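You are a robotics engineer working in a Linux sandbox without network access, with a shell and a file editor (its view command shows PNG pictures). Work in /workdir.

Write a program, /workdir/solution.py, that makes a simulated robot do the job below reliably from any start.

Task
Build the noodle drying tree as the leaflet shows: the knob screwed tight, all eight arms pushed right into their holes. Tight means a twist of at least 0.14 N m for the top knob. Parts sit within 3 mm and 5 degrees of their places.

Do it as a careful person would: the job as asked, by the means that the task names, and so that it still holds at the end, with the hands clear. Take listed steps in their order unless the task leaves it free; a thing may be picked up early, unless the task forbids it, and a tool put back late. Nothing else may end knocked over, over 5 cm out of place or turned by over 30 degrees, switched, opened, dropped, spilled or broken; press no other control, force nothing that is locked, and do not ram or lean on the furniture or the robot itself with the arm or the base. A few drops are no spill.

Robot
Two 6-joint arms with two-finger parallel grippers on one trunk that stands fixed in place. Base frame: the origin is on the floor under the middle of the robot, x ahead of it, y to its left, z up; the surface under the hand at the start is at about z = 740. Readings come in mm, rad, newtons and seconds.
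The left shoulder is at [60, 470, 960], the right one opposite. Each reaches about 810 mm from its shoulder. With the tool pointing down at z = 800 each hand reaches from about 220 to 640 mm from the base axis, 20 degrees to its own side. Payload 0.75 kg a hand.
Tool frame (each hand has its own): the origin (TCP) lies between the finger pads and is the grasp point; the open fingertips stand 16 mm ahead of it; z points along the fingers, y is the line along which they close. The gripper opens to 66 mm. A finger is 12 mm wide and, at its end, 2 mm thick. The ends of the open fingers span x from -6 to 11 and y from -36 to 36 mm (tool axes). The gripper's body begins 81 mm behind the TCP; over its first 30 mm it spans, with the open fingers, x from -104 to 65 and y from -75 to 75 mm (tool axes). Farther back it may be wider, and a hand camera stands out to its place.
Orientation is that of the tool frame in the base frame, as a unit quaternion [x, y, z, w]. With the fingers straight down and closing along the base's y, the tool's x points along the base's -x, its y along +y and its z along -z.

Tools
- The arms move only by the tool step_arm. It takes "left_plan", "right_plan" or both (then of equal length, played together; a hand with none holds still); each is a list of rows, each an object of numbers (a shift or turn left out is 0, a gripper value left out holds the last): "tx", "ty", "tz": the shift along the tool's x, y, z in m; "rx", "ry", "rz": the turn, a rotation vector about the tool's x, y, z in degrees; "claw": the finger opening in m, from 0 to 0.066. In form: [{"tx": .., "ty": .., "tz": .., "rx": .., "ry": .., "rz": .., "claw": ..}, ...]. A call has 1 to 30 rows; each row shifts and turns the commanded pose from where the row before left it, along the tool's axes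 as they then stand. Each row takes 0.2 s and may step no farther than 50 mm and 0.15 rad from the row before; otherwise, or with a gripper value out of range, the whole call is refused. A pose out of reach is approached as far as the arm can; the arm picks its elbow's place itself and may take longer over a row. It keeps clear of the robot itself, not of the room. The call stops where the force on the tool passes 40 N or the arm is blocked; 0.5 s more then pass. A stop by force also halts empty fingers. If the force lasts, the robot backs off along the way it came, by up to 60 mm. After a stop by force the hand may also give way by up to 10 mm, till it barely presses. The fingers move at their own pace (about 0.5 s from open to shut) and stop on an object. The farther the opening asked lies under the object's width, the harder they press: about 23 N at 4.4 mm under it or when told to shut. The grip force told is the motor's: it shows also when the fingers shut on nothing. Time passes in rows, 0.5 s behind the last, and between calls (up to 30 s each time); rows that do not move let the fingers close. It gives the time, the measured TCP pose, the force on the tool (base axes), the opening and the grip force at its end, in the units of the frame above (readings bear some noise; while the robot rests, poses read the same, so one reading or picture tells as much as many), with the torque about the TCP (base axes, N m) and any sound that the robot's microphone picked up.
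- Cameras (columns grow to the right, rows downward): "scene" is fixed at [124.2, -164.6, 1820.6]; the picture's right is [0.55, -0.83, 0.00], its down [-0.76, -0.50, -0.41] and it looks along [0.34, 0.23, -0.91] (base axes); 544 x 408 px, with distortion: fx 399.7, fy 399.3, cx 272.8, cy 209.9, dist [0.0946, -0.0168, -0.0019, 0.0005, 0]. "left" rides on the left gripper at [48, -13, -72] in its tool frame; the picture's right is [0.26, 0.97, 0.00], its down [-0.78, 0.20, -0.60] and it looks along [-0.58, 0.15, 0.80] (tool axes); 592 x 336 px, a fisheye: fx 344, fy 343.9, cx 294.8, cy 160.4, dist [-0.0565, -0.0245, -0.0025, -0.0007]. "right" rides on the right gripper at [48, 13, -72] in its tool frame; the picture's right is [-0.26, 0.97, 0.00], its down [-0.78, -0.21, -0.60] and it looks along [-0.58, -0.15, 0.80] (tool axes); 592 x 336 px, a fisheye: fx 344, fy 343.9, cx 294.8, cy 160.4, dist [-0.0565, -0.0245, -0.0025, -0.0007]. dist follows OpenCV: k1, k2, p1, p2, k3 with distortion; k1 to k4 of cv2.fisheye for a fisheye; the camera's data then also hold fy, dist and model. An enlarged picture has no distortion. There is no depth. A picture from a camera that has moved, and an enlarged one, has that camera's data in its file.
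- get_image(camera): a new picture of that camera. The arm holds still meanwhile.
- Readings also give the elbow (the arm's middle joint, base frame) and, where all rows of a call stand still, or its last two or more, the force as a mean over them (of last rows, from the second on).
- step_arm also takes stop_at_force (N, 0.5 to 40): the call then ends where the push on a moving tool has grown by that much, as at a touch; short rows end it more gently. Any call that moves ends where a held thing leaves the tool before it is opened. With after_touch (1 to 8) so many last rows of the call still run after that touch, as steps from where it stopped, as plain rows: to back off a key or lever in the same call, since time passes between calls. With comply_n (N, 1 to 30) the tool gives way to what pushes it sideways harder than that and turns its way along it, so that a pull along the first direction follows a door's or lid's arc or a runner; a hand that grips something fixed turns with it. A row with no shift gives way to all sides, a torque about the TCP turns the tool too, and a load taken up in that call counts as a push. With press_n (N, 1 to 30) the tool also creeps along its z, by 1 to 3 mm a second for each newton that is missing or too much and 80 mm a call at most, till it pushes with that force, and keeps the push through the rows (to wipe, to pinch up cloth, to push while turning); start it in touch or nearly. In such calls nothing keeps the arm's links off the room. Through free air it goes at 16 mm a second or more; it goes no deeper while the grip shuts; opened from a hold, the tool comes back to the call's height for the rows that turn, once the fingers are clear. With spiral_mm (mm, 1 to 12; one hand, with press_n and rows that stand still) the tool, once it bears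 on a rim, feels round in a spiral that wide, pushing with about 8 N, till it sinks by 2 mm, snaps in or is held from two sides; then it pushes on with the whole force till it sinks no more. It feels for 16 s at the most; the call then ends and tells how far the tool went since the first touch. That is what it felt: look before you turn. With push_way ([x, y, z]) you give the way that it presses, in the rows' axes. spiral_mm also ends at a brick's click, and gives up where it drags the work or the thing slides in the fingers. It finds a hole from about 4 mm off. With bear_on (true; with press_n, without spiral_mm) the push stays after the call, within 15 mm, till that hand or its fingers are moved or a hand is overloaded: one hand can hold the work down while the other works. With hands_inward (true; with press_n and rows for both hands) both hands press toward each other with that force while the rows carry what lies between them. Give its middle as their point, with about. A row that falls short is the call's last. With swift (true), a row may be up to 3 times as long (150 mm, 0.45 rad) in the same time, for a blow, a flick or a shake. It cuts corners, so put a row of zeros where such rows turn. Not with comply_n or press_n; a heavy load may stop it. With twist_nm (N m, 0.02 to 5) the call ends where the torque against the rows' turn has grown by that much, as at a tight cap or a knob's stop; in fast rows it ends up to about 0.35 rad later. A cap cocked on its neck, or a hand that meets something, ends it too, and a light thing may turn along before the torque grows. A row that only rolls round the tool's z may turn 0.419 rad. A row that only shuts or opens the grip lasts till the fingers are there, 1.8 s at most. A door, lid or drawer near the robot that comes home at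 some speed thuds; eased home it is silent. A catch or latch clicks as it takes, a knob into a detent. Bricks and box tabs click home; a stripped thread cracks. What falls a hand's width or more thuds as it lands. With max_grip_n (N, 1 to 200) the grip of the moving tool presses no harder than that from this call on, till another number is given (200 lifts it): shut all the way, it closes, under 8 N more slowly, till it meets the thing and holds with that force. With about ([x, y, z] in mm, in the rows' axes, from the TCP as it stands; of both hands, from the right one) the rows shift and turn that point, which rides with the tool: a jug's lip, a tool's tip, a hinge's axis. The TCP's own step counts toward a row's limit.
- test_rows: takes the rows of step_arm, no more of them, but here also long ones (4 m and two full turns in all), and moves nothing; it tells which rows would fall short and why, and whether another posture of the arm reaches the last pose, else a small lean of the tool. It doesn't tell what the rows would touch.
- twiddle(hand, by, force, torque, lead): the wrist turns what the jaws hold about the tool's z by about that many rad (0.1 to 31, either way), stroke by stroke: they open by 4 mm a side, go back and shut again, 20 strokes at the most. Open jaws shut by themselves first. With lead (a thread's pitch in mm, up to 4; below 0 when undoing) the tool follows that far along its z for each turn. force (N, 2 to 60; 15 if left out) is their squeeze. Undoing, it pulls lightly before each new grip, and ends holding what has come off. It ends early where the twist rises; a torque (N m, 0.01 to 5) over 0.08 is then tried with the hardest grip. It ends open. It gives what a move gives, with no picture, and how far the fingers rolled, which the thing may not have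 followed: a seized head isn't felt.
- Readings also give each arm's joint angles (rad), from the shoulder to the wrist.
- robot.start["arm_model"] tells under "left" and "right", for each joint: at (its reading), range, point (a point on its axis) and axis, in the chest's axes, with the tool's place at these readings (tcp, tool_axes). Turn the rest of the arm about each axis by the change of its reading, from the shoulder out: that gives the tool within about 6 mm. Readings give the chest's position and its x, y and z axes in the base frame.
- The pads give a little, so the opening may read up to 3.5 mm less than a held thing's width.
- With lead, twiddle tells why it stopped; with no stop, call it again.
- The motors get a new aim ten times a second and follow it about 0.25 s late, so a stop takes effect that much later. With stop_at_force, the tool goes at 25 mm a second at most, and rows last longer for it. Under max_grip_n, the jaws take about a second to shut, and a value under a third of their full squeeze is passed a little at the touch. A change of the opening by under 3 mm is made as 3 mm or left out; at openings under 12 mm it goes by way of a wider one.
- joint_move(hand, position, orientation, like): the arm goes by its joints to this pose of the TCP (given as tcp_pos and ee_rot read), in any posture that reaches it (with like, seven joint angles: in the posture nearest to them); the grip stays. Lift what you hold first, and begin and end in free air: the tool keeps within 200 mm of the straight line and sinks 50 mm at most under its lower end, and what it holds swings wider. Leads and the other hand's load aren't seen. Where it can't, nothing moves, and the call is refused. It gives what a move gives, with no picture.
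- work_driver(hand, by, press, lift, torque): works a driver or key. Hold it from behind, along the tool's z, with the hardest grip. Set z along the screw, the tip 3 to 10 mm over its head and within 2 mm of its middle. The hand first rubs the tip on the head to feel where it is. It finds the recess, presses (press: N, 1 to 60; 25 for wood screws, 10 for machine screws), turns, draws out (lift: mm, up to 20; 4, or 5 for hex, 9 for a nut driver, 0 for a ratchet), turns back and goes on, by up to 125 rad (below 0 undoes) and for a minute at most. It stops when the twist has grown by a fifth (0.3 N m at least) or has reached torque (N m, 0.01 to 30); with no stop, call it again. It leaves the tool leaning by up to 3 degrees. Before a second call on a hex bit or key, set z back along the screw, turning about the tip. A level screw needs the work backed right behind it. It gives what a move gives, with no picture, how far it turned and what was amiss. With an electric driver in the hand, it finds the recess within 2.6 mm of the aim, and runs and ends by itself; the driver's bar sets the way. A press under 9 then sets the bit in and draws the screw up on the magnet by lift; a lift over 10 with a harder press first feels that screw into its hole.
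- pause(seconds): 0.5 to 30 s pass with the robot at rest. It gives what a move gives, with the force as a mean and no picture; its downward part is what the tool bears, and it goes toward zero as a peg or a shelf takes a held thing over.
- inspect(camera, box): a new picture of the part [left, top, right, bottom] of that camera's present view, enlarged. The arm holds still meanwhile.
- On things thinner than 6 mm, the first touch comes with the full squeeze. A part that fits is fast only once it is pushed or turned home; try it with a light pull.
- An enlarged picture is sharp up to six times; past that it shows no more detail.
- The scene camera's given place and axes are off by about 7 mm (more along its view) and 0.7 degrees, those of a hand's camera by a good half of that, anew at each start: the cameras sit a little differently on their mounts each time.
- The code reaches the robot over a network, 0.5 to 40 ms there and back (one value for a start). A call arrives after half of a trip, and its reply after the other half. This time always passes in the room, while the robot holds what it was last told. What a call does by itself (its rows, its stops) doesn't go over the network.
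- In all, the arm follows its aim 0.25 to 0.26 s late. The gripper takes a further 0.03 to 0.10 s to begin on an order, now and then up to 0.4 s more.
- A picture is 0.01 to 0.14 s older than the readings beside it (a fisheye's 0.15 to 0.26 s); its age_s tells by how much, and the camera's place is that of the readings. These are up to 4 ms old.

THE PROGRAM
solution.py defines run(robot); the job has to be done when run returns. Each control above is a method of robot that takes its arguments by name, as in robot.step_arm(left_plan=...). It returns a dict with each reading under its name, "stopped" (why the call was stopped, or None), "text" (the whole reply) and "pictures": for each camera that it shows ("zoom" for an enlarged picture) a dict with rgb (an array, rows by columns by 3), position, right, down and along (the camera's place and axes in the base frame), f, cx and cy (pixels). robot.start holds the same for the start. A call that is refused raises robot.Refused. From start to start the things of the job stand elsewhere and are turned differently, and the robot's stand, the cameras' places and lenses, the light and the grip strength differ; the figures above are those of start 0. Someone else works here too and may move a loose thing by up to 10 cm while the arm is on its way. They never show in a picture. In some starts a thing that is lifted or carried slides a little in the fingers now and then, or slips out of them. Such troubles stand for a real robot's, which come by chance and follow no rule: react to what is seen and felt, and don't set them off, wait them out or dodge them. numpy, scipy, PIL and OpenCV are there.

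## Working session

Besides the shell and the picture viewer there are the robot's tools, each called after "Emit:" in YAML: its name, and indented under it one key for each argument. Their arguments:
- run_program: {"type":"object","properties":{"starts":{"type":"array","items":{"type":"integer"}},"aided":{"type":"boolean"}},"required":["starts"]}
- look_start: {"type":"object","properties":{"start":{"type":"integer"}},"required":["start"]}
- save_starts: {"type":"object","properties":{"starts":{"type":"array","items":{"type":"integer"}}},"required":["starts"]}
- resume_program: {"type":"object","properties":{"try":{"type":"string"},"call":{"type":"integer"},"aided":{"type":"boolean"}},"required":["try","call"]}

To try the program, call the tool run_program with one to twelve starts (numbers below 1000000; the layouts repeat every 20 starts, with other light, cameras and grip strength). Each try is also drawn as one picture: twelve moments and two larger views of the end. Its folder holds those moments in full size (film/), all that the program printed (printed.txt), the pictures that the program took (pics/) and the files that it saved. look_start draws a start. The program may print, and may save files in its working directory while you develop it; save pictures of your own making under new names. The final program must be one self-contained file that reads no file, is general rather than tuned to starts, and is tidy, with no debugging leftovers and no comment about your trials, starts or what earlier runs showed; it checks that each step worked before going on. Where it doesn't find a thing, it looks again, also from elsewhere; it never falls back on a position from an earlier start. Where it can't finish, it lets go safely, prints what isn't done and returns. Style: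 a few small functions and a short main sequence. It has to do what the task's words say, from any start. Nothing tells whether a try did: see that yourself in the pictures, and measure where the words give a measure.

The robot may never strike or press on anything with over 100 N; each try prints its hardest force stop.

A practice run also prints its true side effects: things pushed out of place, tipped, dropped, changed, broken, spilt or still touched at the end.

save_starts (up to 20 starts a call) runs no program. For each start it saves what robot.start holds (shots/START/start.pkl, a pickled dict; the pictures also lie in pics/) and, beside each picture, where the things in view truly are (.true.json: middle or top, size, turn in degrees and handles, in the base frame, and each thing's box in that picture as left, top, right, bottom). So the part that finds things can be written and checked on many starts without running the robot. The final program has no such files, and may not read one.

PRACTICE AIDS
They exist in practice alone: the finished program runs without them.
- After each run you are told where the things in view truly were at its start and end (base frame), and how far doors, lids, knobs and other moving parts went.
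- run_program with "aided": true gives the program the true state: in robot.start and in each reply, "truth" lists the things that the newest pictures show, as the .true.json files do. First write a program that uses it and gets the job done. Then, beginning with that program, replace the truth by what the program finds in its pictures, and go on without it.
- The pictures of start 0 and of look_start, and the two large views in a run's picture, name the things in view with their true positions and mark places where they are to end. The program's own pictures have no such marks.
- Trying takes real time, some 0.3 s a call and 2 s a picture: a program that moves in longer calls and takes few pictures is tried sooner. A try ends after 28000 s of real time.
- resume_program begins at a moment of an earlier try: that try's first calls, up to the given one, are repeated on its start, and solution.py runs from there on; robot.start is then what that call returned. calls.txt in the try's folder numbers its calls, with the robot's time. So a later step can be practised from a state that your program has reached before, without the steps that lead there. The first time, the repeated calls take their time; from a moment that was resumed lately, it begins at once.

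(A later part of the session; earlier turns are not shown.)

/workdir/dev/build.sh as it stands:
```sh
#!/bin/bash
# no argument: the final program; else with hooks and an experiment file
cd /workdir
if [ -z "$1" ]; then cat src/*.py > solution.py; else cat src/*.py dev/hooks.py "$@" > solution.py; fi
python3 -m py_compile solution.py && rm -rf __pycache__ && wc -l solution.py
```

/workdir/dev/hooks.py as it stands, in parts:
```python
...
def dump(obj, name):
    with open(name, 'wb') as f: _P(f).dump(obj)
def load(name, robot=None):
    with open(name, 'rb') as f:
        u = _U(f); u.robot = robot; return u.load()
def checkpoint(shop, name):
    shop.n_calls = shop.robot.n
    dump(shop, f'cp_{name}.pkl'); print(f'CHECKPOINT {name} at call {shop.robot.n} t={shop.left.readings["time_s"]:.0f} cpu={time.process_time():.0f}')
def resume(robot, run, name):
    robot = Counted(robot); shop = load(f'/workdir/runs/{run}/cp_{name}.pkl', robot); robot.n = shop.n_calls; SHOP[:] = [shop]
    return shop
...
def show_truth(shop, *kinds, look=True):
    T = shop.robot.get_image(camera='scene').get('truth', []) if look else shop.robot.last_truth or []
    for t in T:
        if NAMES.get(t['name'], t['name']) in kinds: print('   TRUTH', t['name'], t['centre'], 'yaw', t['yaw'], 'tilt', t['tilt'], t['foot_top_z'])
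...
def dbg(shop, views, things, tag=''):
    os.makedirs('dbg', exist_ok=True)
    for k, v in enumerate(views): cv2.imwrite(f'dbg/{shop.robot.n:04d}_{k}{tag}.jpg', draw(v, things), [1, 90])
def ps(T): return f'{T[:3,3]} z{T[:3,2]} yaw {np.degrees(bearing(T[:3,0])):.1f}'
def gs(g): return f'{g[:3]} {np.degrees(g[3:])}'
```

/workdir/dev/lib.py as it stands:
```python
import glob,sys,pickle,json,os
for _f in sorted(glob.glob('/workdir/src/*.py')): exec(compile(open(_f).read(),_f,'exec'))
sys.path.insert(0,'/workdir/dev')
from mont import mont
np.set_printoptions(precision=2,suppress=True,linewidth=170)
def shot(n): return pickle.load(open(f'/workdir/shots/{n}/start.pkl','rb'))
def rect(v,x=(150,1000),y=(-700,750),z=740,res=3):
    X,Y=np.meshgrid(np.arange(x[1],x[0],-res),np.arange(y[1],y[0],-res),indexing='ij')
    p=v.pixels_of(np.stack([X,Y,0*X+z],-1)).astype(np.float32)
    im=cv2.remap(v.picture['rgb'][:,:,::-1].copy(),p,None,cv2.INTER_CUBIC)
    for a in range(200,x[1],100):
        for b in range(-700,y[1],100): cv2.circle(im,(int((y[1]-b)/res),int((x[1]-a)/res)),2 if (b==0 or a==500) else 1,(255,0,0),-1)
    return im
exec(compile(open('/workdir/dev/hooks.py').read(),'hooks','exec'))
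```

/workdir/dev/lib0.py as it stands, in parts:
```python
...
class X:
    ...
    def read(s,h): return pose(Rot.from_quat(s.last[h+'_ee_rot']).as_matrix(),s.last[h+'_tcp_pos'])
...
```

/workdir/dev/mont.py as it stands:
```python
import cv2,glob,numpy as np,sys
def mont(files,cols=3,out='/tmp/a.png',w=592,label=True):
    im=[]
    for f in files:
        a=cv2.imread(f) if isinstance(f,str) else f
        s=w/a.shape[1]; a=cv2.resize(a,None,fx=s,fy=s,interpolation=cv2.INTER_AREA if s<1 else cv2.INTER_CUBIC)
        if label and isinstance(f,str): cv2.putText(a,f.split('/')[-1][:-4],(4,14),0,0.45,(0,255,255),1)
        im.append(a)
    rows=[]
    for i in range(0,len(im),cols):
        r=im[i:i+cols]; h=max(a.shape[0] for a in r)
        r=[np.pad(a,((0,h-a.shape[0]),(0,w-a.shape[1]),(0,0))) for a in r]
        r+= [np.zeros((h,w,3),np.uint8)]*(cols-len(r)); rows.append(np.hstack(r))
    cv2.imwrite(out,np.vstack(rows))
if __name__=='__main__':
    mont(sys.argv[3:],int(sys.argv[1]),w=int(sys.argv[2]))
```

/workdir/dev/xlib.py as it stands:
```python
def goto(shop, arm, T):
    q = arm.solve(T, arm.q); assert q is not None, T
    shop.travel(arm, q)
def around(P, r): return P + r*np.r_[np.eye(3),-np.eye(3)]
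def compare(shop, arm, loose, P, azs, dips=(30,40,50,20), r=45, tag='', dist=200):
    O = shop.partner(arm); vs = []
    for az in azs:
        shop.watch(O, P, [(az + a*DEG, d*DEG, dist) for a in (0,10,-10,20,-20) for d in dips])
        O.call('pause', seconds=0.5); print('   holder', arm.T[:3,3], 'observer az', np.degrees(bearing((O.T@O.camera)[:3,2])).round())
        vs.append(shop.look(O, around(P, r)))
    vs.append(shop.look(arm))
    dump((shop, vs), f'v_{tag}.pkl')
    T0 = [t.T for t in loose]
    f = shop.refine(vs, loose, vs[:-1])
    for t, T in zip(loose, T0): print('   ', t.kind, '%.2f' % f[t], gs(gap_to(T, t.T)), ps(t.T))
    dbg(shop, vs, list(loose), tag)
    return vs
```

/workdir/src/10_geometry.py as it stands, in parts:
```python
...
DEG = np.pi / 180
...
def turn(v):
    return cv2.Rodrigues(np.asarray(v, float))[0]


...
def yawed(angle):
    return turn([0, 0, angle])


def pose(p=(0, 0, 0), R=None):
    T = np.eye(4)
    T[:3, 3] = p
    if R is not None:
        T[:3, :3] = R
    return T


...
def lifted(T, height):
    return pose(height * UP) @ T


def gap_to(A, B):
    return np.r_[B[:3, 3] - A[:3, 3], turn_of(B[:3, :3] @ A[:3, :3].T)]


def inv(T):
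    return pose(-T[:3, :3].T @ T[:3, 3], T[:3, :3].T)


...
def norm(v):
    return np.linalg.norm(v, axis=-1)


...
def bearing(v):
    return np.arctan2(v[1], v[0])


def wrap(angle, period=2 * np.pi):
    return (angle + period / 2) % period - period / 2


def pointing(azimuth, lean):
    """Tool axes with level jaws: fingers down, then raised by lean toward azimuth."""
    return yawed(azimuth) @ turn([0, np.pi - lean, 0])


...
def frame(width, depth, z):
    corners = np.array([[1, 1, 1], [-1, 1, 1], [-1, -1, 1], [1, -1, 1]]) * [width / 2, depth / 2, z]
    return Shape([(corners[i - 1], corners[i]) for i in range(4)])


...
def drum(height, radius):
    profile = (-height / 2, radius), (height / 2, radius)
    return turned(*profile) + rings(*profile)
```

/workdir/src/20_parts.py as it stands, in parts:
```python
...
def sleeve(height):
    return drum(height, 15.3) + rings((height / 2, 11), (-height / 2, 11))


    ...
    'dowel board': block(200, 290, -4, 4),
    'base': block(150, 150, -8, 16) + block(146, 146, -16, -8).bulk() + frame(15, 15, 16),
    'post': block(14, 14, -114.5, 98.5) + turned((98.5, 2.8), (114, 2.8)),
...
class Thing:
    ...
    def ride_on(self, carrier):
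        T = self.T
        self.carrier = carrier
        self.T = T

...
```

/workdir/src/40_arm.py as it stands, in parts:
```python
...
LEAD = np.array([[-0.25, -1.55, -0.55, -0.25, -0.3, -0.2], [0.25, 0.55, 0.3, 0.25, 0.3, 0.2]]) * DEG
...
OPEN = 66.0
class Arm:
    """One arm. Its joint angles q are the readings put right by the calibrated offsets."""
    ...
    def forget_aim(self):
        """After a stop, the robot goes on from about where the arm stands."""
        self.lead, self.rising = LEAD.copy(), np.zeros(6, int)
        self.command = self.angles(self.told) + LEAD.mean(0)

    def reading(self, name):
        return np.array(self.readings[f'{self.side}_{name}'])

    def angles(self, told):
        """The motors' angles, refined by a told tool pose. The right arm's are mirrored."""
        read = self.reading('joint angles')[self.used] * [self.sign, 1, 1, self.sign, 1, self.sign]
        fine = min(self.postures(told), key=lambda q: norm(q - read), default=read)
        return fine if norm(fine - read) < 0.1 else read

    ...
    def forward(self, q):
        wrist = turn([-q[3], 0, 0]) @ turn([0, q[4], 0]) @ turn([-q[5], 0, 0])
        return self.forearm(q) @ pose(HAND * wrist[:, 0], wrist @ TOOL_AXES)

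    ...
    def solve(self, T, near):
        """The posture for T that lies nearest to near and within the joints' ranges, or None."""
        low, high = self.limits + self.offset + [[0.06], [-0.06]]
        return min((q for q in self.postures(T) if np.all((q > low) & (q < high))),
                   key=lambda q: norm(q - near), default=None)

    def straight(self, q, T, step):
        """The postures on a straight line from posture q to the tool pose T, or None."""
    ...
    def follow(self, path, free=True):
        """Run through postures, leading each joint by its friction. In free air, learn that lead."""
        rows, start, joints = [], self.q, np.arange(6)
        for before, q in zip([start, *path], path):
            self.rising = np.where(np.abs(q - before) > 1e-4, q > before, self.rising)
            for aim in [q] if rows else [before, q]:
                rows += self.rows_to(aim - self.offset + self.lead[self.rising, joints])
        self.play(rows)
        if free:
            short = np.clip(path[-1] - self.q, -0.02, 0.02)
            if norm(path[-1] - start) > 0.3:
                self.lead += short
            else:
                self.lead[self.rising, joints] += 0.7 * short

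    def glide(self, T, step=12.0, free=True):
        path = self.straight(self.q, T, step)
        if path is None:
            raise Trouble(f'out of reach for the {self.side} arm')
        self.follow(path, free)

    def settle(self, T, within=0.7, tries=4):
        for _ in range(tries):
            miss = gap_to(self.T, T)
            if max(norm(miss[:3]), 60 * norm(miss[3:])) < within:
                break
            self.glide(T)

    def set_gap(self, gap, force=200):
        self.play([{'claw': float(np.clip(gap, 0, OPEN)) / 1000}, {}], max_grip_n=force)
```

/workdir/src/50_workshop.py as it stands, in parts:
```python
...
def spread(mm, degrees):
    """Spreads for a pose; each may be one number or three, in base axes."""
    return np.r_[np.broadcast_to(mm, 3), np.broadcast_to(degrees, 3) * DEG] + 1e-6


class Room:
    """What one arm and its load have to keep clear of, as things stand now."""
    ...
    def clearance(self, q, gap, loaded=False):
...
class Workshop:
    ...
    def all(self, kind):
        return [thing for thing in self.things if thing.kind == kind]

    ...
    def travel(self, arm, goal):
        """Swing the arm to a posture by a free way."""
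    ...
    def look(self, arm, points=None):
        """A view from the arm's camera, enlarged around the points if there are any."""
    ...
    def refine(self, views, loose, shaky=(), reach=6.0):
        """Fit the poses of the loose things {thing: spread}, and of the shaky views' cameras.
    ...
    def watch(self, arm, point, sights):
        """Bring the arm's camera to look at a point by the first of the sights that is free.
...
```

```bash
cd /workdir; python3 - <<'E'
exec(open('/workdir/dev/lib.py').read())
d=pickle.load(open('runs/007_start4/fric.pkl','rb'))
a=Arm(None,'left',shot(4))
off=np.radians([0.14,-0.17,0.28,-0.28,-0.71,0.99])
def jac(q):
    T=a.forward(q); return np.transpose([gap_to(T,a.forward(q+1e-5*e))/1e-5 for e in np.eye(6)])*np.array([.001]*3+[1]*3)[:,None]
A=[];b=[]
for c,q,F in d:
    Ji=np.linalg.inv(jac(q-off).T)[:3]
    A.append(np.hstack([-Ji*(c-q),Ji])); b.append(F)
A=np.array(A);b=np.array(b)
for sl in (slice(0,37),slice(37,74),slice(74,111)):
    x=np.linalg.lstsq(np.vstack(A[sl]),np.ravel(b[sl]),rcond=1e-6)[0]; print(x[:6],x[6:],(np.vstack(A[sl])@x-np.ravel(b[sl])).std())
x=np.linalg.lstsq(np.vstack(A),np.ravel(b),rcond=1e-6)[0]; print(x[:6],x[6:],(np.vstack(A)@x-np.ravel(b)).std())
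E
```

```text
[ 50.67 100.27 221.63   6.66  -8.54 -14.88] [ 5.49  6.44  6.05 -0.77  6.21 -2.68] 1.7769194951364893
[ 59.42 119.93 254.64 886.67 -57.59  18.55] [ 0.91 -4.1  -3.55 -5.44 -3.84 -0.91] 1.7489707778956904
[ 20.26 144.32 146.85 -26.35 -34.92  27.97] [  6.   -14.58 -13.71 -10.93 -13.92 -11.91] 0.9377929312654681
[ 79.69 108.53 205.16 -15.26  17.09  -4.98] [ 1.23  3.1   3.31 -1.24  3.41 -1.18] 1.864300396383146
```

```bash
cd /workdir; cat >> dev/xlib.py <<'E'
FLOG = []
_play = Arm.play
def _logged(self, rows, **o):
    _play(self, rows, **o)
    FLOG.append((self.side, self.command.copy(), self.angles(self.told), self.reading('ft_force'), self.reading('moment')))
    pickle.dump(FLOG, open('flog.pkl','wb'))
Arm.play = _logged
def st(arm, T): return f"miss {gs(gap_to(arm.T, T))} F {arm.reading('ft_force')} gap {arm.gap} {arm.readings['text'].split('sound')[-1][:60] if 'sound' in arm.readings['text'] else ''}"
E
cat > dev/x3.py <<'E'
def run(robot):
    shop = resume(robot, '009_start4', 'in'); L, R = shop.left, shop.right
    post, base = shop['post'], shop['base']
    yaw = bearing(post.T[:3,0]); yaw += wrap(bearing(base.T[:3,0]) - yaw, np.pi/2)
    def at(h, d=(0,0,0), y=0): return pose(base.at + [0,0,16+114.5+h] + d, yawed(yaw+y)) @ inv(post.place)
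    print(L.readings['text'])
    goto(shop, R, pose([330,-330,1000], pointing(.3,0)))
    for h in (-24, -40, -48, -24, -18):
        L.glide(at(h), 6, free=False); print(h, st(L, at(h)))
        show_truth(shop, 'post', 'base')
    L.glide(at(-26), 3, free=False)
    for k in range(1, 7):
        T = at(-26, (-k*15, 0, 0)); L.glide(T, 5, free=False); print(k, st(L, T)); show_truth(shop, 'post', 'base')
    for k in range(1, 4):
        T = at(-26, (-85, 0, 0), k*8*DEG); L.glide(T, 5, free=False); print(k, st(L, T)); show_truth(shop, 'post', 'base')
    L.glide(L.T, free=False); L.set_gap(40); show_truth(shop, 'post', 'base')
    post.ride_on(None)
    L.glide(L.T @ pose([0,0,-60])); show_truth(shop, 'post', 'base')
    checkpoint(shop, 'dragged')
E
dev/build.sh dev/xlib.py dev/x3.py
```

```text
896 solution.py
```

Emit:
resume_program:
  try: "009_start4"
  call: 44
  aided: true

```text
start 4: the program ran to its end; ended at 96 s after 35 calls; force stops 0; side effects: none; picture: runs/010_start4/film.png
truly, at the start (base frame, mm): weighted tree base middle [475.0, 81.0, 756.0], turned -72.0 degrees; square post middle [438.0, 475.0, 765.0], turned -90.0 degrees; long sleeve middle [534.0, 373.0, 798.0], turned 19.0 degrees; dark hub middle [347.0, 398.0, 760.0], turned -56.0 degrees; short sleeve middle [603.0, 213.0, 760.0], turned -155.0 degrees; red hub middle [347.0, 259.0, 760.0], turned -84.0 degrees; thick washer middle [457.0, 528.0, 744.0], turned 23.0 degrees; dowel arm middle [478.0, -88.0, 762.0], turned 1.0 degrees; dowel arm middle [479.0, -123.0, 762.0], turned 1.0 degrees; dowel arm middle [479.0, -158.0, 762.0], turned 1.0 degrees; dowel arm middle [480.0, -193.0, 762.0], turned 1.0 degrees; dowel arm middle [481.0, -228.0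, 762.0], turned 1.0 degrees; dowel arm middle [481.0, -263.0, 762.0], turned 1.0 degrees; dowel arm middle [482.0, -298.0, 762.0], turned 1.0 degrees; dowel arm middle [482.0, -333.0, 762.0], turned 1.0 degrees; top knob middle [487.0, 323.0, 762.0], turned -6.0 degrees
truly, at the end (base frame, mm): weighted tree base middle [396.0, 96.0, 756.0], turned -72.0 degrees; square post middle [396.0, 96.0, 863.0], turned -162.0 degrees; long sleeve middle [534.0, 373.0, 798.0], turned 19.0 degrees; dark hub middle [347.0, 398.0, 760.0], turned -56.0 degrees; short sleeve middle [603.0, 213.0, 760.0], turned -155.0 degrees; red hub middle [347.0, 259.0, 760.0], turned -84.0 degrees; thick washer middle [457.0, 528.0, 744.0], turned 23.0 degrees; dowel arm middle [478.0, -88.0, 762.0], turned 1.0 degrees; dowel arm middle [479.0, -123.0, 762.0], turned 1.0 degrees; dowel arm middle [479.0, -158.0, 762.0], turned 1.0 degrees; dowel arm middle [480.0, -193.0, 762.0], turned 1.0 degrees; dowel arm middle [481.0, -228.0, 762.0], turned 1.0 degrees; dowel arm middle [481.0, -263.0, 762.0], turned 1.0 degrees; dowel arm middle [482.0, -298.0, 762.0], turned 1.0 degrees; dowel arm middle [482.0, -333.0, 762.0], turned 1.0 degrees; top knob middle [487.0, 323.0, 762.0], turned -6.0 degrees
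2 [749.0, 978.0]
1 miss [-7.07 -2.22  0.64] [-0.1   0.42 -0.75] F [ 17.6  -8.1 -11.8] gap 11.2 
   TRUTH weighted tree base [467.0, 88.0, 756.0] yaw -72.0 tilt 0 [740.0, 772.0]
   TRUTH square post [463.0, 90.0, 864.0] yaw -162.0 tilt 2 [749.0, 979.0]
2 miss [-11.16  -5.96   0.36] [ 0.02  0.36 -1.51] F [ 18.1  -5.4 -12.6] gap 11.2 
   TRUTH weighted tree base [456.0, 92.0, 756.0] yaw -72.0 tilt 0 [740.0, 772.0]
   TRUTH square post [452.0, 94.0, 865.0] yaw -162.0 tilt 2 [750.0, 979.0]
3 miss [-12.47  -8.11  -0.31] [ 0.01  0.48 -2.11] F [ 17.2  -3.6 -13.6] gap 11.2 
   TRUTH weighted tree base [442.0, 94.0, 756.0] yaw -73.0 tilt 0 [740.0, 772.0]
   TRUTH square post [439.0, 96.0, 865.0] yaw -163.0 tilt 2 [750.0, 980.0]
4 miss [-14.14  -8.58  -0.47] [ 0.04  0.4  -2.26] F [ 17.7  -4.4 -12.1] gap 11.2 
   TRUTH weighted tree base [429.0, 95.0, 756.0] yaw -73.0 tilt 0 [740.0, 772.0]
   TRUTH square post [425.0, 97.0, 866.0] yaw -163.0 tilt 2 [751.0, 981.0]
5 miss [-14.92  -8.55  -1.32] [-0.05  0.6  -2.42] F [ 16.8  -2.7 -11.6] gap 11.2 
   TRUTH weighted tree base [415.0, 95.0, 756.0] yaw -74.0 tilt 0 [740.0, 772.0]
   TRUTH square post [411.0, 97.0, 866.0] yaw -164.0 tilt 2 [752.0, 981.0]
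6 miss [-14.88  -7.94  -1.96] [ 0.04  0.51 -2.16] F [ 14.4  -0.6 -10.8] gap 11.2 
   TRUTH weighted tree base [400.0, 94.0, 756.0] yaw -75.0 tilt 0 [740.0, 772.0]
   TRUTH square post [396.0, 96.0, 867.0] yaw -165.0 tilt 2 [752.0, 982.0]
1 miss [-10.27  -6.61  -1.95] [-0.18  0.22 -1.59] F [ 13.5  -1.8 -12. ] gap 11.5 
   TRUTH weighted tree base [399.0, 94.0, 756.0] yaw -74.0 tilt 0 [740.0, 772.0]
   TRUTH square post [398.0, 95.0, 867.0] yaw -163.0 tilt 1 [753.0, 982.0]
2 miss [-9.83 -6.47 -2.24] [ 0.08  0.34 -1.46] F [ 13.7  -3.7 -11.3] gap 12.3 
   TRUTH weighted tree base [397.0, 95.0, 756.0] yaw -73.0 tilt 0 [740.0, 772.0]
   TRUTH square post [397.0, 95.0, 867.0] yaw -161.0 tilt 0 [753.0, 982.0]
3 miss [-10.    -6.58  -2.42] [ 0.29  0.42 -1.49] F [9.4 0.4 4.4] gap 13.2 
   TRUTH weighted tree base [396.0, 96.0, 756.0] yaw -72.0 tilt 0 [740.0, 772.0]
   TRUTH square post [395.0, 96.0, 867.0] yaw -160.0 tilt 0 [753.0, 982.0]
   TRUTH weighted tree base [396.0, 96.0, 756.0] yaw -72.0 tilt 0 [740.0, 772.0]
   TRUTH square post [396.0, 95.0, 863.0] yaw -162.0 tilt 0 [748.0, 977.0]
   TRUTH weighted tree base [396.0, 96.0, 756.0] yaw -72.0 tilt 0 [740.0, 772.0]
   TRUTH square post [396.0, 96.0, 863.0] yaw -162.0 tilt 0 [748.0, 977.0]
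CHECKPOINT dragged at call 79 t=96 cpu=1
```

```bash
cd /workdir; head -28 runs/010_start4/printed.txt | cut -c1-600; python3 - <<'E'
exec(open('/workdir/dev/lib.py').read())
d=pickle.load(open('runs/010_start4/flog.pkl','rb'))
a=Arm(None,'left',shot(4))
def jac(q):
    T=a.forward(q); return np.transpose([gap_to(T,a.forward(q+1e-5*e))/1e-5 for e in np.eye(6)])*np.array([.001]*3+[1]*3)[:,None]
X=[];Y=[]
for s,c,q,F,M in d:
    if s=='left': X.append(c-q);Y.append(-jac(q).T@np.r_[F,M]); print(np.degrees(c-q),Y[-1])
X=np.array(X);Y=np.array(Y)
for j in range(6): print(j,np.polyfit(X[:,j],Y[:,j],1))
E
```

```text
time_s: 59.8
left_tcp_pos: [481.2, 80.7, 812.8]
left_ee_rot: [0.489, 0.659, -0.332, 0.465]
left_ft_force: [-14.1, 11.2, 14.0]
left_moment: [-0.07, 0.16, -0.08]
left_finger_gap: 12.9
left_grip_force: 33.4
left_joint angles: [0.525, 0.78, 0.0, 1.77, -1.023, -0.827, 0.515]
left_elbow: [279.1, 342.9, 1130.9]
right_tcp_pos: [511.0, -9.5, 805.7]
right_ee_rot: [0.907, -0.314, -0.149, -0.237]
right_ft_force: [-7.1, -4.6, 3.0]
right_moment: [-0.03, 0.06, 0.07]
right_finger_gap: 66.1
right_grip_force: 0.0
right_joint angles: [0.642, 1.154, 0.0, 0.595, 0.555, 1.199, -1.986]
right_elbow: [299.0, -291.1, 1026.9]
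left joints allow a turn about the tool's z of: [3.491, -2.443]
chest position: [-0.3, 0.2, 959.9]
chest axes: [[1.0, 0.0, 0.0004], [0.0, 1.0, -0.0002], [-0.0004, 0.0002, 1.0]]
-24 miss [-0.64  1.58 -0.96] [0.09 0.28 0.36] F [10.3 -7.3 -9.6] gap 12.6 
   TRUTH weighted tree base [475.0, 81.0, 756.0] yaw -72.0 tilt 0 [740.0, 772.0]
   TRUTH square post [475.0, 81.0, 863.0] yaw -162.0 tilt 0 [748.0, 977.0]
-40 miss [ -2.38   3.55 -15.13] [1.68 0.77 0.3 ] F [-14.5  10.2  18.9] gap 12.9 
   TRUTH weighted tree base [475.0, 81.0, 756.0] yaw -72.0 tilt 0 [740.0, 772.0]
   TRUTH square post [477.0, 78.0, 863.0] yaw -162.0 tilt 1 [748.0, 977.0]
-48 miss [ -3.     6.36 -18.76] [1.64 1.41 0.35] F [-13.9  10.4  17.3] gap 11.2 
   TRUTH weighted tree base [476.0, 81.0, 756.0] yaw -72.0 tilt 0 [740.0, 772.0]
[ 0.11 -2.39  0.6   0.35  0.2   0.07] [ 0.9  -3.27  1.33 -0.65 -1.37 -0.01]
[-0.03  1.04 -0.33  0.41  0.7  -0.57] [-1.29  7.66 -0.14  0.42  3.05 -0.14]
[-0.16  1.4  -0.18  0.16  0.71 -0.25] [-1.21  7.19 -0.1   0.39  3.32 -0.12]
[-0.31 -2.89  0.6  -0.1  -0.03  0.6 ] [ 0.16 -5.52  1.22 -0.49 -2.03  0.07]
[-0.26 -3.35  0.41  0.11 -0.07  0.59] [ 0.66 -6.32  0.89 -0.51 -2.35  0.04]
[-0.16 -0.31 -0.27  0.94 -0.35 -0.81] [-2.16  1.39 -1.91  0.94  1.    0.04]
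[ 0.62 -2.67  0.92  0.08 -0.65  0.27] [ 3.41 -3.61  2.75 -1.19 -2.6   0.22]
[ 1.17 -2.66  0.87 -0.21 -0.6   0.32] [ 4.75 -4.18  2.24 -1.38 -3.    0.17]
[ 1.34 -2.41  0.45 -0.89 -0.62  0.83] [ 5.1  -4.83  1.54 -1.33 -3.13  0.21]
[ 1.55 -2.44  0.61 -0.72 -0.64  0.57] [ 5.08 -3.78  2.4  -1.59 -2.74  0.23]
[ 1.56 -2.27  0.55 -0.93 -0.78  0.79] [ 5.39 -3.78  1.95 -1.62 -2.7   0.2 ]
[ 1.67 -2.22  0.66 -0.39 -0.7   0.39] [ 5.48 -3.73  1.16 -1.68 -2.64  0.17]
[ 1.28 -1.96  0.35 -0.14 -0.5   0.23] [ 3.91 -4.16  0.92 -0.92 -1.65  0.14]
[ 1.31 -2.08  0.32 -0.12 -0.4   0.36] [ 3.47 -4.18  0.93 -0.87 -1.63  0.02]
[ 1.36 -0.04  0.33 -0.07 -0.05  0.3 ] [ 3.23  2.86  3.09 -0.63  1.    0.15]
[ 0.14 -0.25  0.12  0.26  0.11  0.15] [0.45 2.9  1.94 0.04 0.84 0.03]
[ 0.14 -0.23  0.14  0.26 -0.08  0.09] [-0.24 -0.65 -0.34  0.03 -0.06 -0.01]
[ 0.35 -1.95  0.64  0.41 -0.68  0.29] [ 0.06 -4.14 -0.04  0.05 -1.7   0.07]
0 [188.93  -0.08]
1 [166.59   2.8 ]
2 [135.4    0.21]
3 [80.58 -0.56]
4 [210.47  -0.12]
5 [10.06  0.04]
```

```bash
cd /workdir; sed -n 28,36p runs/010_start4/printed.txt | cut -c1-200
cat > dev/x4.py <<'E'
def pick(shop, arm, thing, G, opening, back=55):
    pre = thing.T @ G @ pose([0,0,-back])
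    goto(shop, arm, pre); arm.set_gap(OPEN)
    v = shop.look(arm); T0 = thing.T
    f = shop.refine([v], {thing: spread([3,3,.3],[.3,.3,3])}); print('  pick', thing.kind, f[thing], gs(gap_to(T0, thing.T))); dbg(shop,[v],[thing])
    if opening < OPEN: arm.set_gap(opening)
    T = thing.T @ G
    arm.glide(T @ pose([0,0,-25])); arm.settle(T @ pose([0,0,-25]), 1); arm.glide(T, 6); arm.settle(T)
    arm.set_gap(0); print('  gripped', st(arm, T))
    thing.ride_on(arm)
    arm.glide(lifted(arm.T, 50))
def run(robot):
    shop = resume(robot, '010_start4', 'dragged'); L, R = shop.left, shop.right
    post, base = shop['post'], shop['base']
    base.T = pose([396,96,756], yawed(-72*DEG)); post.T = pose([396,96,862.5], yawed(-72*DEG))
    s = shop['long sleeve']; s.T = pose(s.at, yawed(bearing(s.at - L.shoulder)))
    pick(shop, L, s, pose([0,0,20], pointing(0, 55*DEG)), 50)
    top = post.at + [0,0,114.5]; yaw = -55*DEG
    def at(t, h): return pose(post.at + [0,0,98.5+h], yawed(yaw)) @ inv(t.place)
    goto(shop, L, at(s, 50+40)); L.glide(at(s, 50+20)); L.settle(at(s,50+20))
    compare(shop, L, {s: spread(3,3), post: spread([2,2,.5],[.5,.5,2])}, top, (50*DEG, 120*DEG), dips=(20,30,10,40), tag='sleeve')
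    L.glide(at(s, 50+4), 6); L.settle(at(s, 50+4), 0.5)
    for h in (-4, -20, -60, -100, -140, -189):
        L.glide(at(s, 50+h), 8, free=False); print(h, st(L, at(s, 50+h)))
    L.set_gap(50); s.ride_on(None); s.T = pose([*post.at[:2], 822]); L.glide(L.T @ pose([0,0,-60]))
    show_truth(shop, 'post', 'base', 'long sleeve')
    checkpoint(shop, 'sleeve')
    s = shop['dark hub']; print(ps(s.T))
    a = bearing(s.at - L.shoulder); y = bearing(s.T[:3,0]); y = a + wrap(y - a, np.pi/2); s.T = pose(s.at, yawed(y))
    pick(shop, L, s, pose([0,0,2], pointing(-5*DEG, 42*DEG)), 66)
    yaw = bearing(post.T[:3,0])
    goto(shop, L, at(s, 12+40)); L.glide(at(s, 12+20)); L.settle(at(s,12+20))
    compare(shop, L, {s: spread(3,3), post: spread([2,2,.5],[.5,.5,2])}, top, (50*DEG, 120*DEG), dips=(20,30,10,40), tag='hub')
    yaw = bearing(post.T[:3,0])
    L.glide(at(s, 12+3), 6); L.settle(at(s, 12+3), 0.3)
    compare(shop, L, {s: spread(1,1), post: spread([1,1,.5],[.3,.3,1])}, top, (120*DEG, 50*DEG), dips=(20,30,10,40), tag='hub2')
    checkpoint(shop, 'hub')
E
dev/build.sh dev/xlib.py dev/x4.py
```

```text
   TRUTH weighted tree base [476.0, 81.0, 756.0] yaw -72.0 tilt 0 [740.0, 772.0]
   TRUTH square post [477.0, 79.0, 863.0] yaw -162.0 tilt 1 [748.0, 977.0]
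-24 miss [0.63 2.08 4.01] [-0.3   0.18  0.29] F [ 13.1 -11.5 -15. ] gap 11.2 
   TRUTH weighted tree base [473.0, 84.0, 756.0] yaw -72.0 tilt 0 [740.0, 772.0]
   TRUTH square post [472.0, 86.0, 863.0] yaw -162.0 tilt 1 [749.0, 978.0]
-18 miss [2.55 0.58 9.73] [-0.76 -0.32  0.39] F [ 13.8 -11.  -16.6] gap 11.2 
   TRUTH weighted tree base [472.0, 85.0, 756.0] yaw -72.0 tilt 0 [740.0, 772.0]
   TRUTH square post [470.0, 88.0, 864.0] yaw -162.0 tilt 2 [749.0, 978.0]
1 miss [-7.07 -2.22  0.64] [-0.1   0.42 -0.75] F [ 17.6  -8.1 -11.8] gap 11.2 
914 solution.py
```

Emit:
resume_program:
  try: "010_start4"
  call: 79
  aided: true

```text
start 4: the program crashed; ended at 179 s after 56 calls; force stops 1, the hardest at 48 N; side effects: hw tree left is still touched; picture: runs/011_start4/film.png
truly, at the start (base frame, mm): weighted tree base middle [475.0, 81.0, 756.0], turned -72.0 degrees; square post middle [438.0, 475.0, 765.0], turned -90.0 degrees; long sleeve middle [534.0, 373.0, 798.0], turned 19.0 degrees; dark hub middle [347.0, 398.0, 760.0], turned -56.0 degrees; short sleeve middle [603.0, 213.0, 760.0], turned -155.0 degrees; red hub middle [347.0, 259.0, 760.0], turned -84.0 degrees; thick washer middle [457.0, 528.0, 744.0], turned 23.0 degrees; dowel arm middle [478.0, -88.0, 762.0], turned 1.0 degrees; dowel arm middle [479.0, -123.0, 762.0], turned 1.0 degrees; dowel arm middle [479.0, -158.0, 762.0], turned 1.0 degrees; dowel arm middle [480.0, -193.0, 762.0], turned 1.0 degrees; dowel arm middle [481.0, -228.0, 762.0], turned 1.0 degrees; dowel arm middle [481.0, -263.0, 762.0], turned 1.0 degrees; dowel arm middle [482.0, -298.0, 762.0], turned 1.0 degrees; dowel arm middle [482.0, -333.0, 762.0], turned 1.0 degrees; top knob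 middle [487.0, 323.0, 762.0], turned -6.0 degrees
truly, at the end (base frame, mm): weighted tree base middle [396.0, 96.0, 756.0], turned -72.0 degrees; square post middle [396.0, 95.0, 862.0], turned -162.0 degrees; long sleeve middle [396.0, 96.0, 822.0], turned -22.0 degrees; dark hub middle [347.0, 397.0, 760.0], turned -55.0 degrees; short sleeve middle [603.0, 213.0, 760.0], turned -155.0 degrees; red hub middle [348.0, 258.0, 760.0], turned -84.0 degrees; thick washer middle [457.0, 528.0, 744.0], turned 23.0 degrees; dowel arm middle [478.0, -88.0, 762.0], turned 1.0 degrees; dowel arm middle [479.0, -123.0, 762.0], turned 1.0 degrees; dowel arm middle [479.0, -158.0, 762.0], turned 1.0 degrees; dowel arm middle [480.0, -193.0, 762.0], turned 1.0 degrees; dowel arm middle [481.0, -228.0, 762.0], turned 1.0 degrees; dowel arm middle [481.0, -263.0, 762.0], turned 1.0 degrees; dowel arm middle [482.0, -298.0, 762.0], turned 1.0 degrees; dowel arm middle [482.0, -333.0, 762.0], turned 1.0 degrees; top knob middle [488.0, 322.0, 762.0], turned -6.0 degrees
52.61] observer az 50.0
   holder [ 398.39   96.24 1052.91] observer az 120.0
    long sleeve 0.16 [ 0.97 -1.38 -0.99] [-0.73 -0.15  0.  ] [ 398.96   93.66 1031.76] z[-0.01  0.01  1.  ] yaw -55.0
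    post 0.54 [ 0.48 -2.63  0.65] [1.49 0.54 0.5 ] [396.48  93.37 863.15] z[ 0.01 -0.03  1.  ] yaw -71.5
-4 miss [-0.95  0.22 -0.95] [-0.2  -0.05  0.07] F [ 0.  -0.9  6.2] gap 30.8 
-20 miss [ -2.86   1.15 -15.61] [ 1.43  1.22 -0.72] F [ 3.9 -0.7 13.1] gap 30.8 
-60 miss [ -4.89   2.78 -29.5 ] [2.38 3.03 0.04] F [ 1.1 -0.2 13.7] gap 30.8 
-100 miss [-1.57  2.03 -4.18] [-0.    0.29 -0.  ] F [ 0.8 -3.   3.3] gap 27.7 
-140 miss [-2.93  1.92 -3.13] [ 0.29  0.4  -0.09] F [ 0.2 -4.3  5. ] gap 27.7 
-189 miss [-2.42  2.75 -4.31] [0.76 0.67 0.21] F [ 0.2 -1.6  5. ] gap 27.7 
   TRUTH weighted tree base [396.0, 96.0, 756.0] yaw -72.0 tilt 0 [740.0, 772.0]
   TRUTH square post [396.0, 95.0, 862.0] yaw -162.0 tilt 0 [748.0, 977.0]
   TRUTH long sleeve [396.0, 96.0, 822.0] yaw -22.0 tilt 0 [772.0, 872.0]
CHECKPOINT sleeve at call 122 t=162 cpu=2
[347. 398. 760.] z[0. 0. 1.] yaw -56.0
  pick dark hub 0.7659652142953688 [ 0.66 -0.85 -0.83] [ 0.27 -0.    0.89]
Traceback (most recent call last):
  File "solution.py", line 907, in run
    pick(shop, L, s, pose([0,0,2], pointing(-5*DEG, 42*DEG)), 66)
    ~~~~^^^^^^^^^^^^^^^^^^^^^^^^^^^^^^^^^^^^^^^^^^^^^^^^^^^^^^^^^
  File "solution.py", line 885, in pick
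    arm.glide(T @ pose([0,0,-25])); arm.settle(T @ pose([0,0,-25]), 1); arm.glide(T, 6); arm.settle(T)
                                                                                         ~~~~~~~~~~^^^
  File "solution.py", line 616, in settle
    self.glide(T)
    ~~~~~~~~~~^^^
  File "solution.py", line 609, in glide
    self.follow(path, free)
    ~~~~~~~~~~~^^^^^^^^^^^^
  File "solution.py", line 597, in follow
    self.play(rows)
    ~~~~~~~~~^^^^^^
  File "solution.py", line 873, in _logged
    _play(self, rows, **o)
    ~~~~~^^^^^^^^^^^^^^^^^
  File "solution.py", line 588, in play
    raise Trouble(f"the {self.side} arm was stopped: {reply['stopped']}")
<run_path>.Trouble: the left arm was stopped: stopped in row 2 (left hand): the force on the tool passed its limit at 48 N (the readings are from after the stop); the commanded pose is now the measured one
```

```bash
cd /workdir; head -8 runs/011_start4/printed.txt | cut -c1-200; ls runs/011_start4/dbg; python3 dev/mont.py 3 520 runs/011_start4/dbg/*
```

```text
  pick long sleeve 0.6932235567951597 [-6.86  0.09 -0.64] [ 0.07 -0.25  0.  ]
  gripped miss [ 0.51 -1.25 -0.15] [ 0.06 -0.24 -0.1 ] F [ 1.4 -0.1 -0.9] gap 30.8 
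   holder [ 397.39   96.63 1052.61] observer az 50.0
   holder [ 398.39   96.24 1052.91] observer az 120.0
    long sleeve 0.16 [ 0.97 -1.38 -0.99] [-0.73 -0.15  0.  ] [ 398.96   93.66 1031.76] z[-0.01  0.01  1.  ] yaw -55.0
    post 0.54 [ 0.48 -2.63  0.65] [1.49 0.54 0.5 ] [396.48  93.37 863.15] z[ 0.01 -0.03  1.  ] yaw -71.5
-4 miss [-0.95  0.22 -0.95] [-0.2  -0.05  0.07] F [ 0.  -0.9  6.2] gap 30.8 
-20 miss [ -2.86   1.15 -15.61] [ 1.43  1.22 -0.72] F [ 3.9 -0.7 13.1] gap 30.8 
0082_0.jpg
0108_0sleeve.jpg
0108_1sleeve.jpg
0108_2sleeve.jpg
0125_0.jpg
```

View /tmp/a.png

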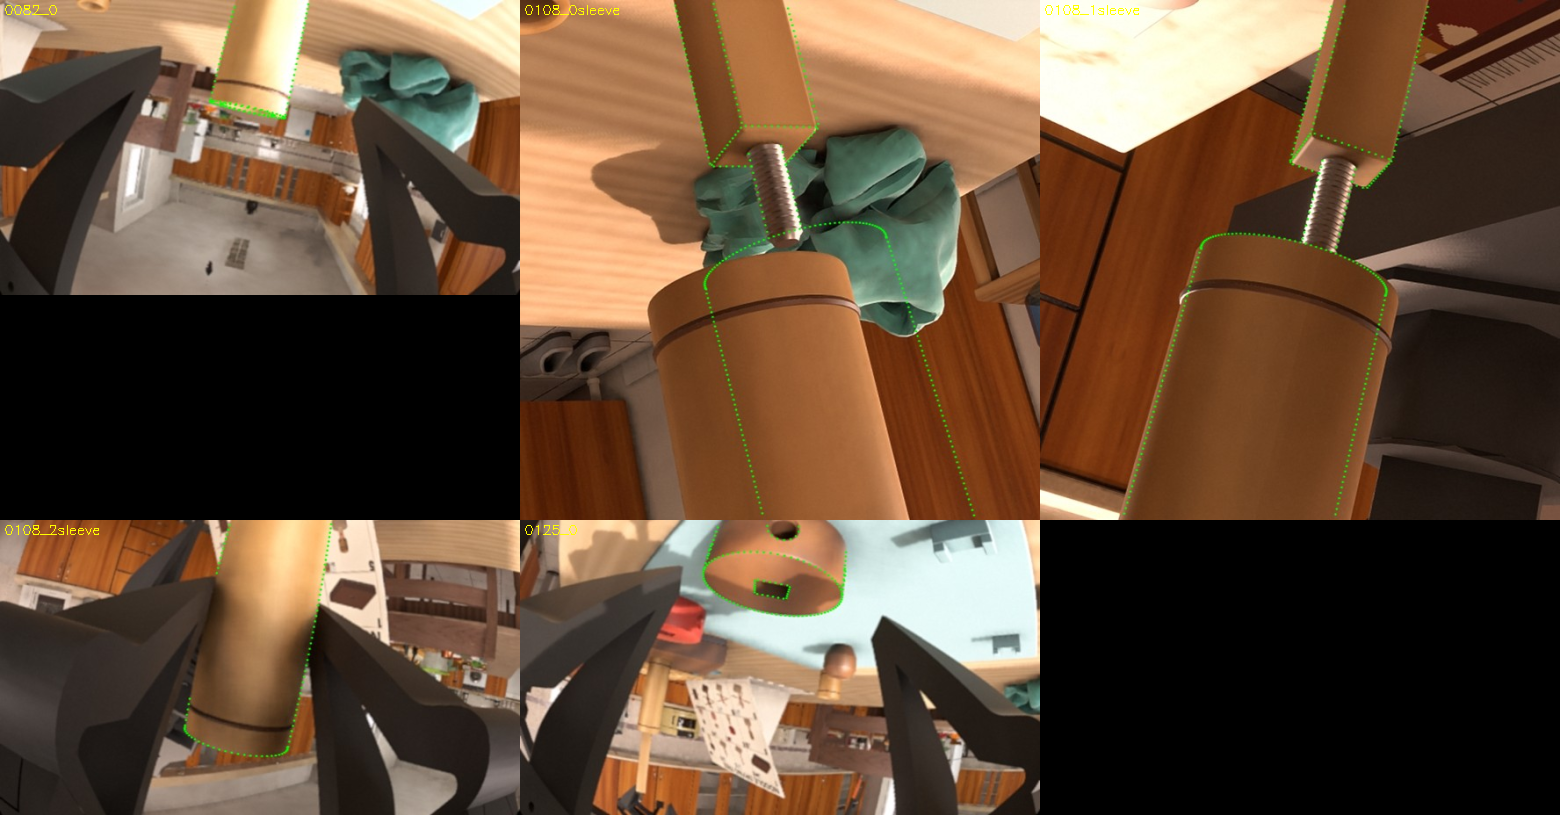

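```bash
cd /workdir; python3 - <<'E'
p='/workdir/src/20_parts.py'; s=open(p).read()
s=s.replace("drum(height, 15.3)","drum(height, 16)").replace("frame(15, 15, 16)","frame(15.8, 15.8, 16)")
open(p,'w').write(s)
p='/workdir/src/40_arm.py'; s=open(p).read()
s=s.replace("""        self.command = self.angles(self.told) + LEAD.mean(0)""","""        self.command = self.angles(self.told)""")
s=s.replace('"""After a stop, the robot goes on from about where the arm stands."""','"""After a stop, the robot goes on from where the arm stands."""')
s=s.replace("""            short = np.clip(path[-1] - self.q, -0.02, 0.02)
            if norm(path[-1] - start) > 0.3:
                self.lead += short
            else:
                self.lead[self.rising, joints] += 0.7 * short
""","""            short = np.clip(path[-1] - self.q, -0.008, 0.008)
            if norm(path[-1] - start) > 0.3:
                self.lead += short
            else:
                self.lead[self.rising, joints] += 0.7 * short
            self.lead = np.clip(self.lead, LEAD - 1.5 * DEG, LEAD + 1.5 * DEG)
""")
open(p,'w').write(s)
E
cat > src/60_handle.py <<'E'

# ---------------------------------------------------------------- taking and putting

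FLIP = pose(R=turn([np.pi, 0, 0]))
# Per part, in the order of preference: the hand's leans from the part's axis in degrees,
# the heights on that axis to grip at, and how far toward the fingertips it lies.
GRIPS = {
    'post': ((68, 76, 84), (-46, -34), (0, 8, 12)),
    'long sleeve': ((55, 65, 75), (20, 32), (0, 6)),
    'dark hub': ((42, 48), (5, 7, 9), (2, 6)),
    'short sleeve': ((45, 55, 65), (4, 10), (0, 6)),
    'red hub': ((25, 35, 15), (4, 6, 8), (2, 6)),
    'washer': ((20, 30, 10), (1.5, 3, 4), (11.5,)),
    'knob': ((0,), (2, 5), (8,)),
    'dowel': ((60, 70, 80, 90), (0,), (7, 12)),
}
WIDTHS = {'post': 14, 'long sleeve': 32, 'short sleeve': 32, 'dark hub': 60, 'red hub': 60, 'washer': 38, 'knob': 29.4, 'dowel': 9}


def around(point, radius):
    return point + radius * np.r_[np.eye(3), -np.eye(3)]


def backed(T, distance):
    return T @ pose([0, 0, -distance])


def strain(arm, q):
    """How awkward a posture is: near full stretch, near a straight wrist, or twisted."""
    return 0.15 / max(q[2] - 0.2, 0.01) + 0.15 / max(abs(q[4]) - 0.12, 0.01) + 0.15 * (q[3] ** 2 + 0.5 * q[5] ** 2)


def plan_grasp(shop, arm, part, grips):
    """The best free grasp: the tool's pose in the part's frame, and the opening to come with."""
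    options = []
    for (i, lean), (j, height), (k, depth) in itertools.product(*map(enumerate, grips)):
        for side in (np.eye(4), FLIP)[:1 if part.kind in ('post', 'knob') else 2]:
            for azimuth in range(0, 360, 90 if part.kind == 'post' else 10):
                grip = side @ pose([0, 0, height], pointing(azimuth * DEG, lean * DEG)) @ pose([-4.5, 0, -depth])
                T = part.T @ grip
                q = arm.solve(T, arm.q) if T[2, 2] < -0.15 else None
                if q is not None:
                    options.append((strain(arm, q) + 0.2 * (i + j + k) + 3 * abs(T[2, 1]), grip, side, q))
    room = Room(shop, arm, without=[part])
    for _, grip, side, q in sorted(options, key=lambda option: option[0])[:250]:
        for opening in np.minimum(WIDTHS[part.kind] + np.array([16, 9]), OPEN):
            path = room.clearance(q, opening) > 1.5 and arm.straight(q, backed(part.T @ grip, 55), 14)
            if path and all(room.clearance(p, opening) > 3 for p in path):
                part.T = part.T @ side
                return side @ grip, opening
    return None


def take(shop, arm, part):
    grip, opening = plan_grasp(shop, arm, part, GRIPS[part.kind])
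    shop.travel(arm, arm.solve(backed(part.T @ grip, 55), arm.q))
    arm.set_gap(opening)
    T = part.T @ grip
    arm.glide(backed(T, 28))
    arm.settle(backed(T, 28), 1.0)
    arm.glide(T, 6)
    arm.settle(T, 0.8, 2)
    arm.set_gap(0)
    part.ride_on(arm)
    arm.glide(lifted(arm.T, 50))
E
cat >> dev/xlib.py <<'E'
def survey_part(shop, arm, part):
    az = bearing(part.at - arm.shoulder)
    arm.set_gap(OPEN) if arm.gap < 60 else None
    shop.watch(arm, part.at, [(az + a*DEG, d*DEG, r) for r in (220, 260) for d in (60, 50, 40) for a in (0, 20, -20)])
    v = shop.look(arm, around(part.at, 60)); T0 = part.T
    f = shop.refine([v], {part: spread([3,3,.1],[.2,.2,3])}); print('  look', part.kind, f[part], gs(gap_to(T0, part.T))); dbg(shop,[v],[part])
E
cat > dev/x4.py <<'E'
def run(robot):
    shop = resume(robot, '011_start4', 'sleeve'); L, R = shop.left, shop.right
    post, base = shop['post'], shop['base']
    post.T = pose([396,96,862.5], yawed(-72*DEG))
    top = post.at + [0,0,104]
    def at(t, h): return pose(post.at + [0,0,98.5+h], yawed(yaw)) @ inv(t.place)
    s = shop['dark hub']; survey_part(shop, L, s)
    take(shop, L, s); print(L.gap, ps(s.place))
    az = bearing(L.T[:3,2]) - bearing(s.T[:3,0]); want = -60*DEG - az
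    yaw = want + wrap(bearing(post.T[:3,0]) - want, np.pi/2)
    goto(shop, L, at(s, 12+40)); L.glide(at(s, 12+20)); L.settle(at(s,12+20))
    compare(shop, L, {s: spread(3,3), post: spread([2,2,.5],[.3,.3,2])}, top+[0,0,10], (40*DEG, 110*DEG), dips=(0,-10,10,20), tag='hub')
    yaw += wrap(bearing(post.T[:3,0]) - yaw, np.pi/2)
    L.glide(at(s, 12+3), 6); L.settle(at(s, 12+3), 0.3)
    compare(shop, L, {s: spread(1,1), post: spread([1,1,.5],[.3,.3,1])}, top, (110*DEG, 40*DEG), dips=(25,30,10,40), tag='hub2')
    shop.yaw = yaw
    checkpoint(shop, 'hub')
E
dev/build.sh dev/xlib.py dev/x4.py
```

```text
966 solution.py
```

Emit:
resume_program:
  try: "011_start4"
  call: 122
  aided: true

```text
start 4: the program crashed; ended at 227 s after 38 calls; force stops 0; side effects: hw tree hub0 is still touched; picture: runs/012_start4/film.png
truly, at the start (base frame, mm): weighted tree base middle [475.0, 81.0, 756.0], turned -72.0 degrees; square post middle [438.0, 475.0, 765.0], turned -90.0 degrees; long sleeve middle [534.0, 373.0, 798.0], turned 19.0 degrees; dark hub middle [347.0, 398.0, 760.0], turned -56.0 degrees; short sleeve middle [603.0, 213.0, 760.0], turned -155.0 degrees; red hub middle [347.0, 259.0, 760.0], turned -84.0 degrees; thick washer middle [457.0, 528.0, 744.0], turned 23.0 degrees; dowel arm middle [478.0, -88.0, 762.0], turned 1.0 degrees; dowel arm middle [479.0, -123.0, 762.0], turned 1.0 degrees; dowel arm middle [479.0, -158.0, 762.0], turned 1.0 degrees; dowel arm middle [480.0, -193.0, 762.0], turned 1.0 degrees; dowel arm middle [481.0, -228.0, 762.0], turned 1.0 degrees; dowel arm middle [481.0, -263.0, 762.0], turned 1.0 degrees; dowel arm middle [482.0, -298.0, 762.0], turned 1.0 degrees; dowel arm middle [482.0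, -333.0, 762.0], turned 1.0 degrees; top knob middle [487.0, 323.0, 762.0], turned -6.0 degrees
truly, at the end (base frame, mm): weighted tree base middle [396.0, 96.0, 756.0], turned -72.0 degrees; square post middle [396.0, 95.0, 862.0], turned -162.0 degrees; long sleeve middle [396.0, 96.0, 822.0], turned -22.0 degrees; dark hub middle [397.0, 97.0, 975.0], turned -73.0 degrees; short sleeve middle [603.0, 213.0, 760.0], turned -155.0 degrees; red hub middle [347.0, 259.0, 760.0], turned -84.0 degrees; thick washer middle [457.0, 528.0, 744.0], turned 23.0 degrees; dowel arm middle [478.0, -88.0, 762.0], turned 1.0 degrees; dowel arm middle [479.0, -123.0, 762.0], turned 1.0 degrees; dowel arm middle [479.0, -158.0, 762.0], turned 1.0 degrees; dowel arm middle [480.0, -193.0, 762.0], turned 1.0 degrees; dowel arm middle [481.0, -228.0, 762.0], turned 1.0 degrees; dowel arm middle [481.0, -263.0, 762.0], turned 1.0 degrees; dowel arm middle [482.0, -298.0, 762.0], turned 1.0 degrees; dowel arm middle [482.0, -333.0, 762.0], turned 1.0 degrees; top knob middle [487.0, 323.0, 762.0], turned -6.0 degrees
  look dark hub 0.6855116378786574 [ 0.01  1.39 -0.47] [0.28 0.83 0.33]
58.2 [7.94 0.53 5.81] z[-0.67 -0.01 -0.74] yaw -131.5
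   holder [ 401.06   99.1  1001.71] observer az 40.0
   holder [ 401.16   99.5  1002.71] observer az 110.0
    dark hub 0.55 [ 0.25 -0.8   0.26] [-0.58 -0.39  0.88] [399.96 100.21 993.35] z[-0.01  0.01  1.  ] yaw -70.8
    post 0.46 [-0.09  1.31 -0.6 ] [ 0.14  0.12 -1.06] [395.91  97.31 861.9 ] z[ 0. -0.  1.] yaw -73.1
   holder [398.11  97.82 984.13] observer az 110.0
Traceback (most recent call last):
  File "solution.py", line 964, in run
    compare(shop, L, {s: spread(1,1), post: spread([1,1,.5],[.3,.3,1])}, top, (110*DEG, 40*DEG), dips=(25,30,10,40), tag='hub2')
    ~~~~~~~^^^^^^^^^^^^^^^^^^^^^^^^^^^^^^^^^^^^^^^^^^^^^^^^^^^^^^^^^^^^^^^^^^^^^^^^^^^^^^^^^^^^^^^^^^^^^^^^^^^^^^^^^^^^^^^^^^^^^
  File "solution.py", line 926, in compare
    shop.watch(O, P, [(az + a*DEG, d*DEG, dist) for a in (0,10,-10,20,-20) for d in dips])
    ~~~~~~~~~~^^^^^^^^^^^^^^^^^^^^^^^^^^^^^^^^^^^^^^^^^^^^^^^^^^^^^^^^^^^^^^^^^^^^^^^^^^^^
  File "solution.py", line 776, in watch
    raise Trouble(f'no place for the {arm.side} camera')
<run_path>.Trouble: no place for the right camera
```

```bash
cd /workdir; python3 dev/mont.py 2 700 runs/012_start4/dbg/*[01]hub.jpg; python3 - <<'E'
import cv2,glob,sys
sys.path.insert(0,'/workdir/dev')
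from mont import mont
mont(sorted(glob.glob('/workdir/runs/012_start4/dbg/*'))+sorted(glob.glob('/workdir/runs/012_start4/pics/*zoom.png'))[-1:]+sorted(glob.glob('/workdir/runs/012_start4/film/*'))[-1:],3,w=530)
E
```

```text
(no output)
```

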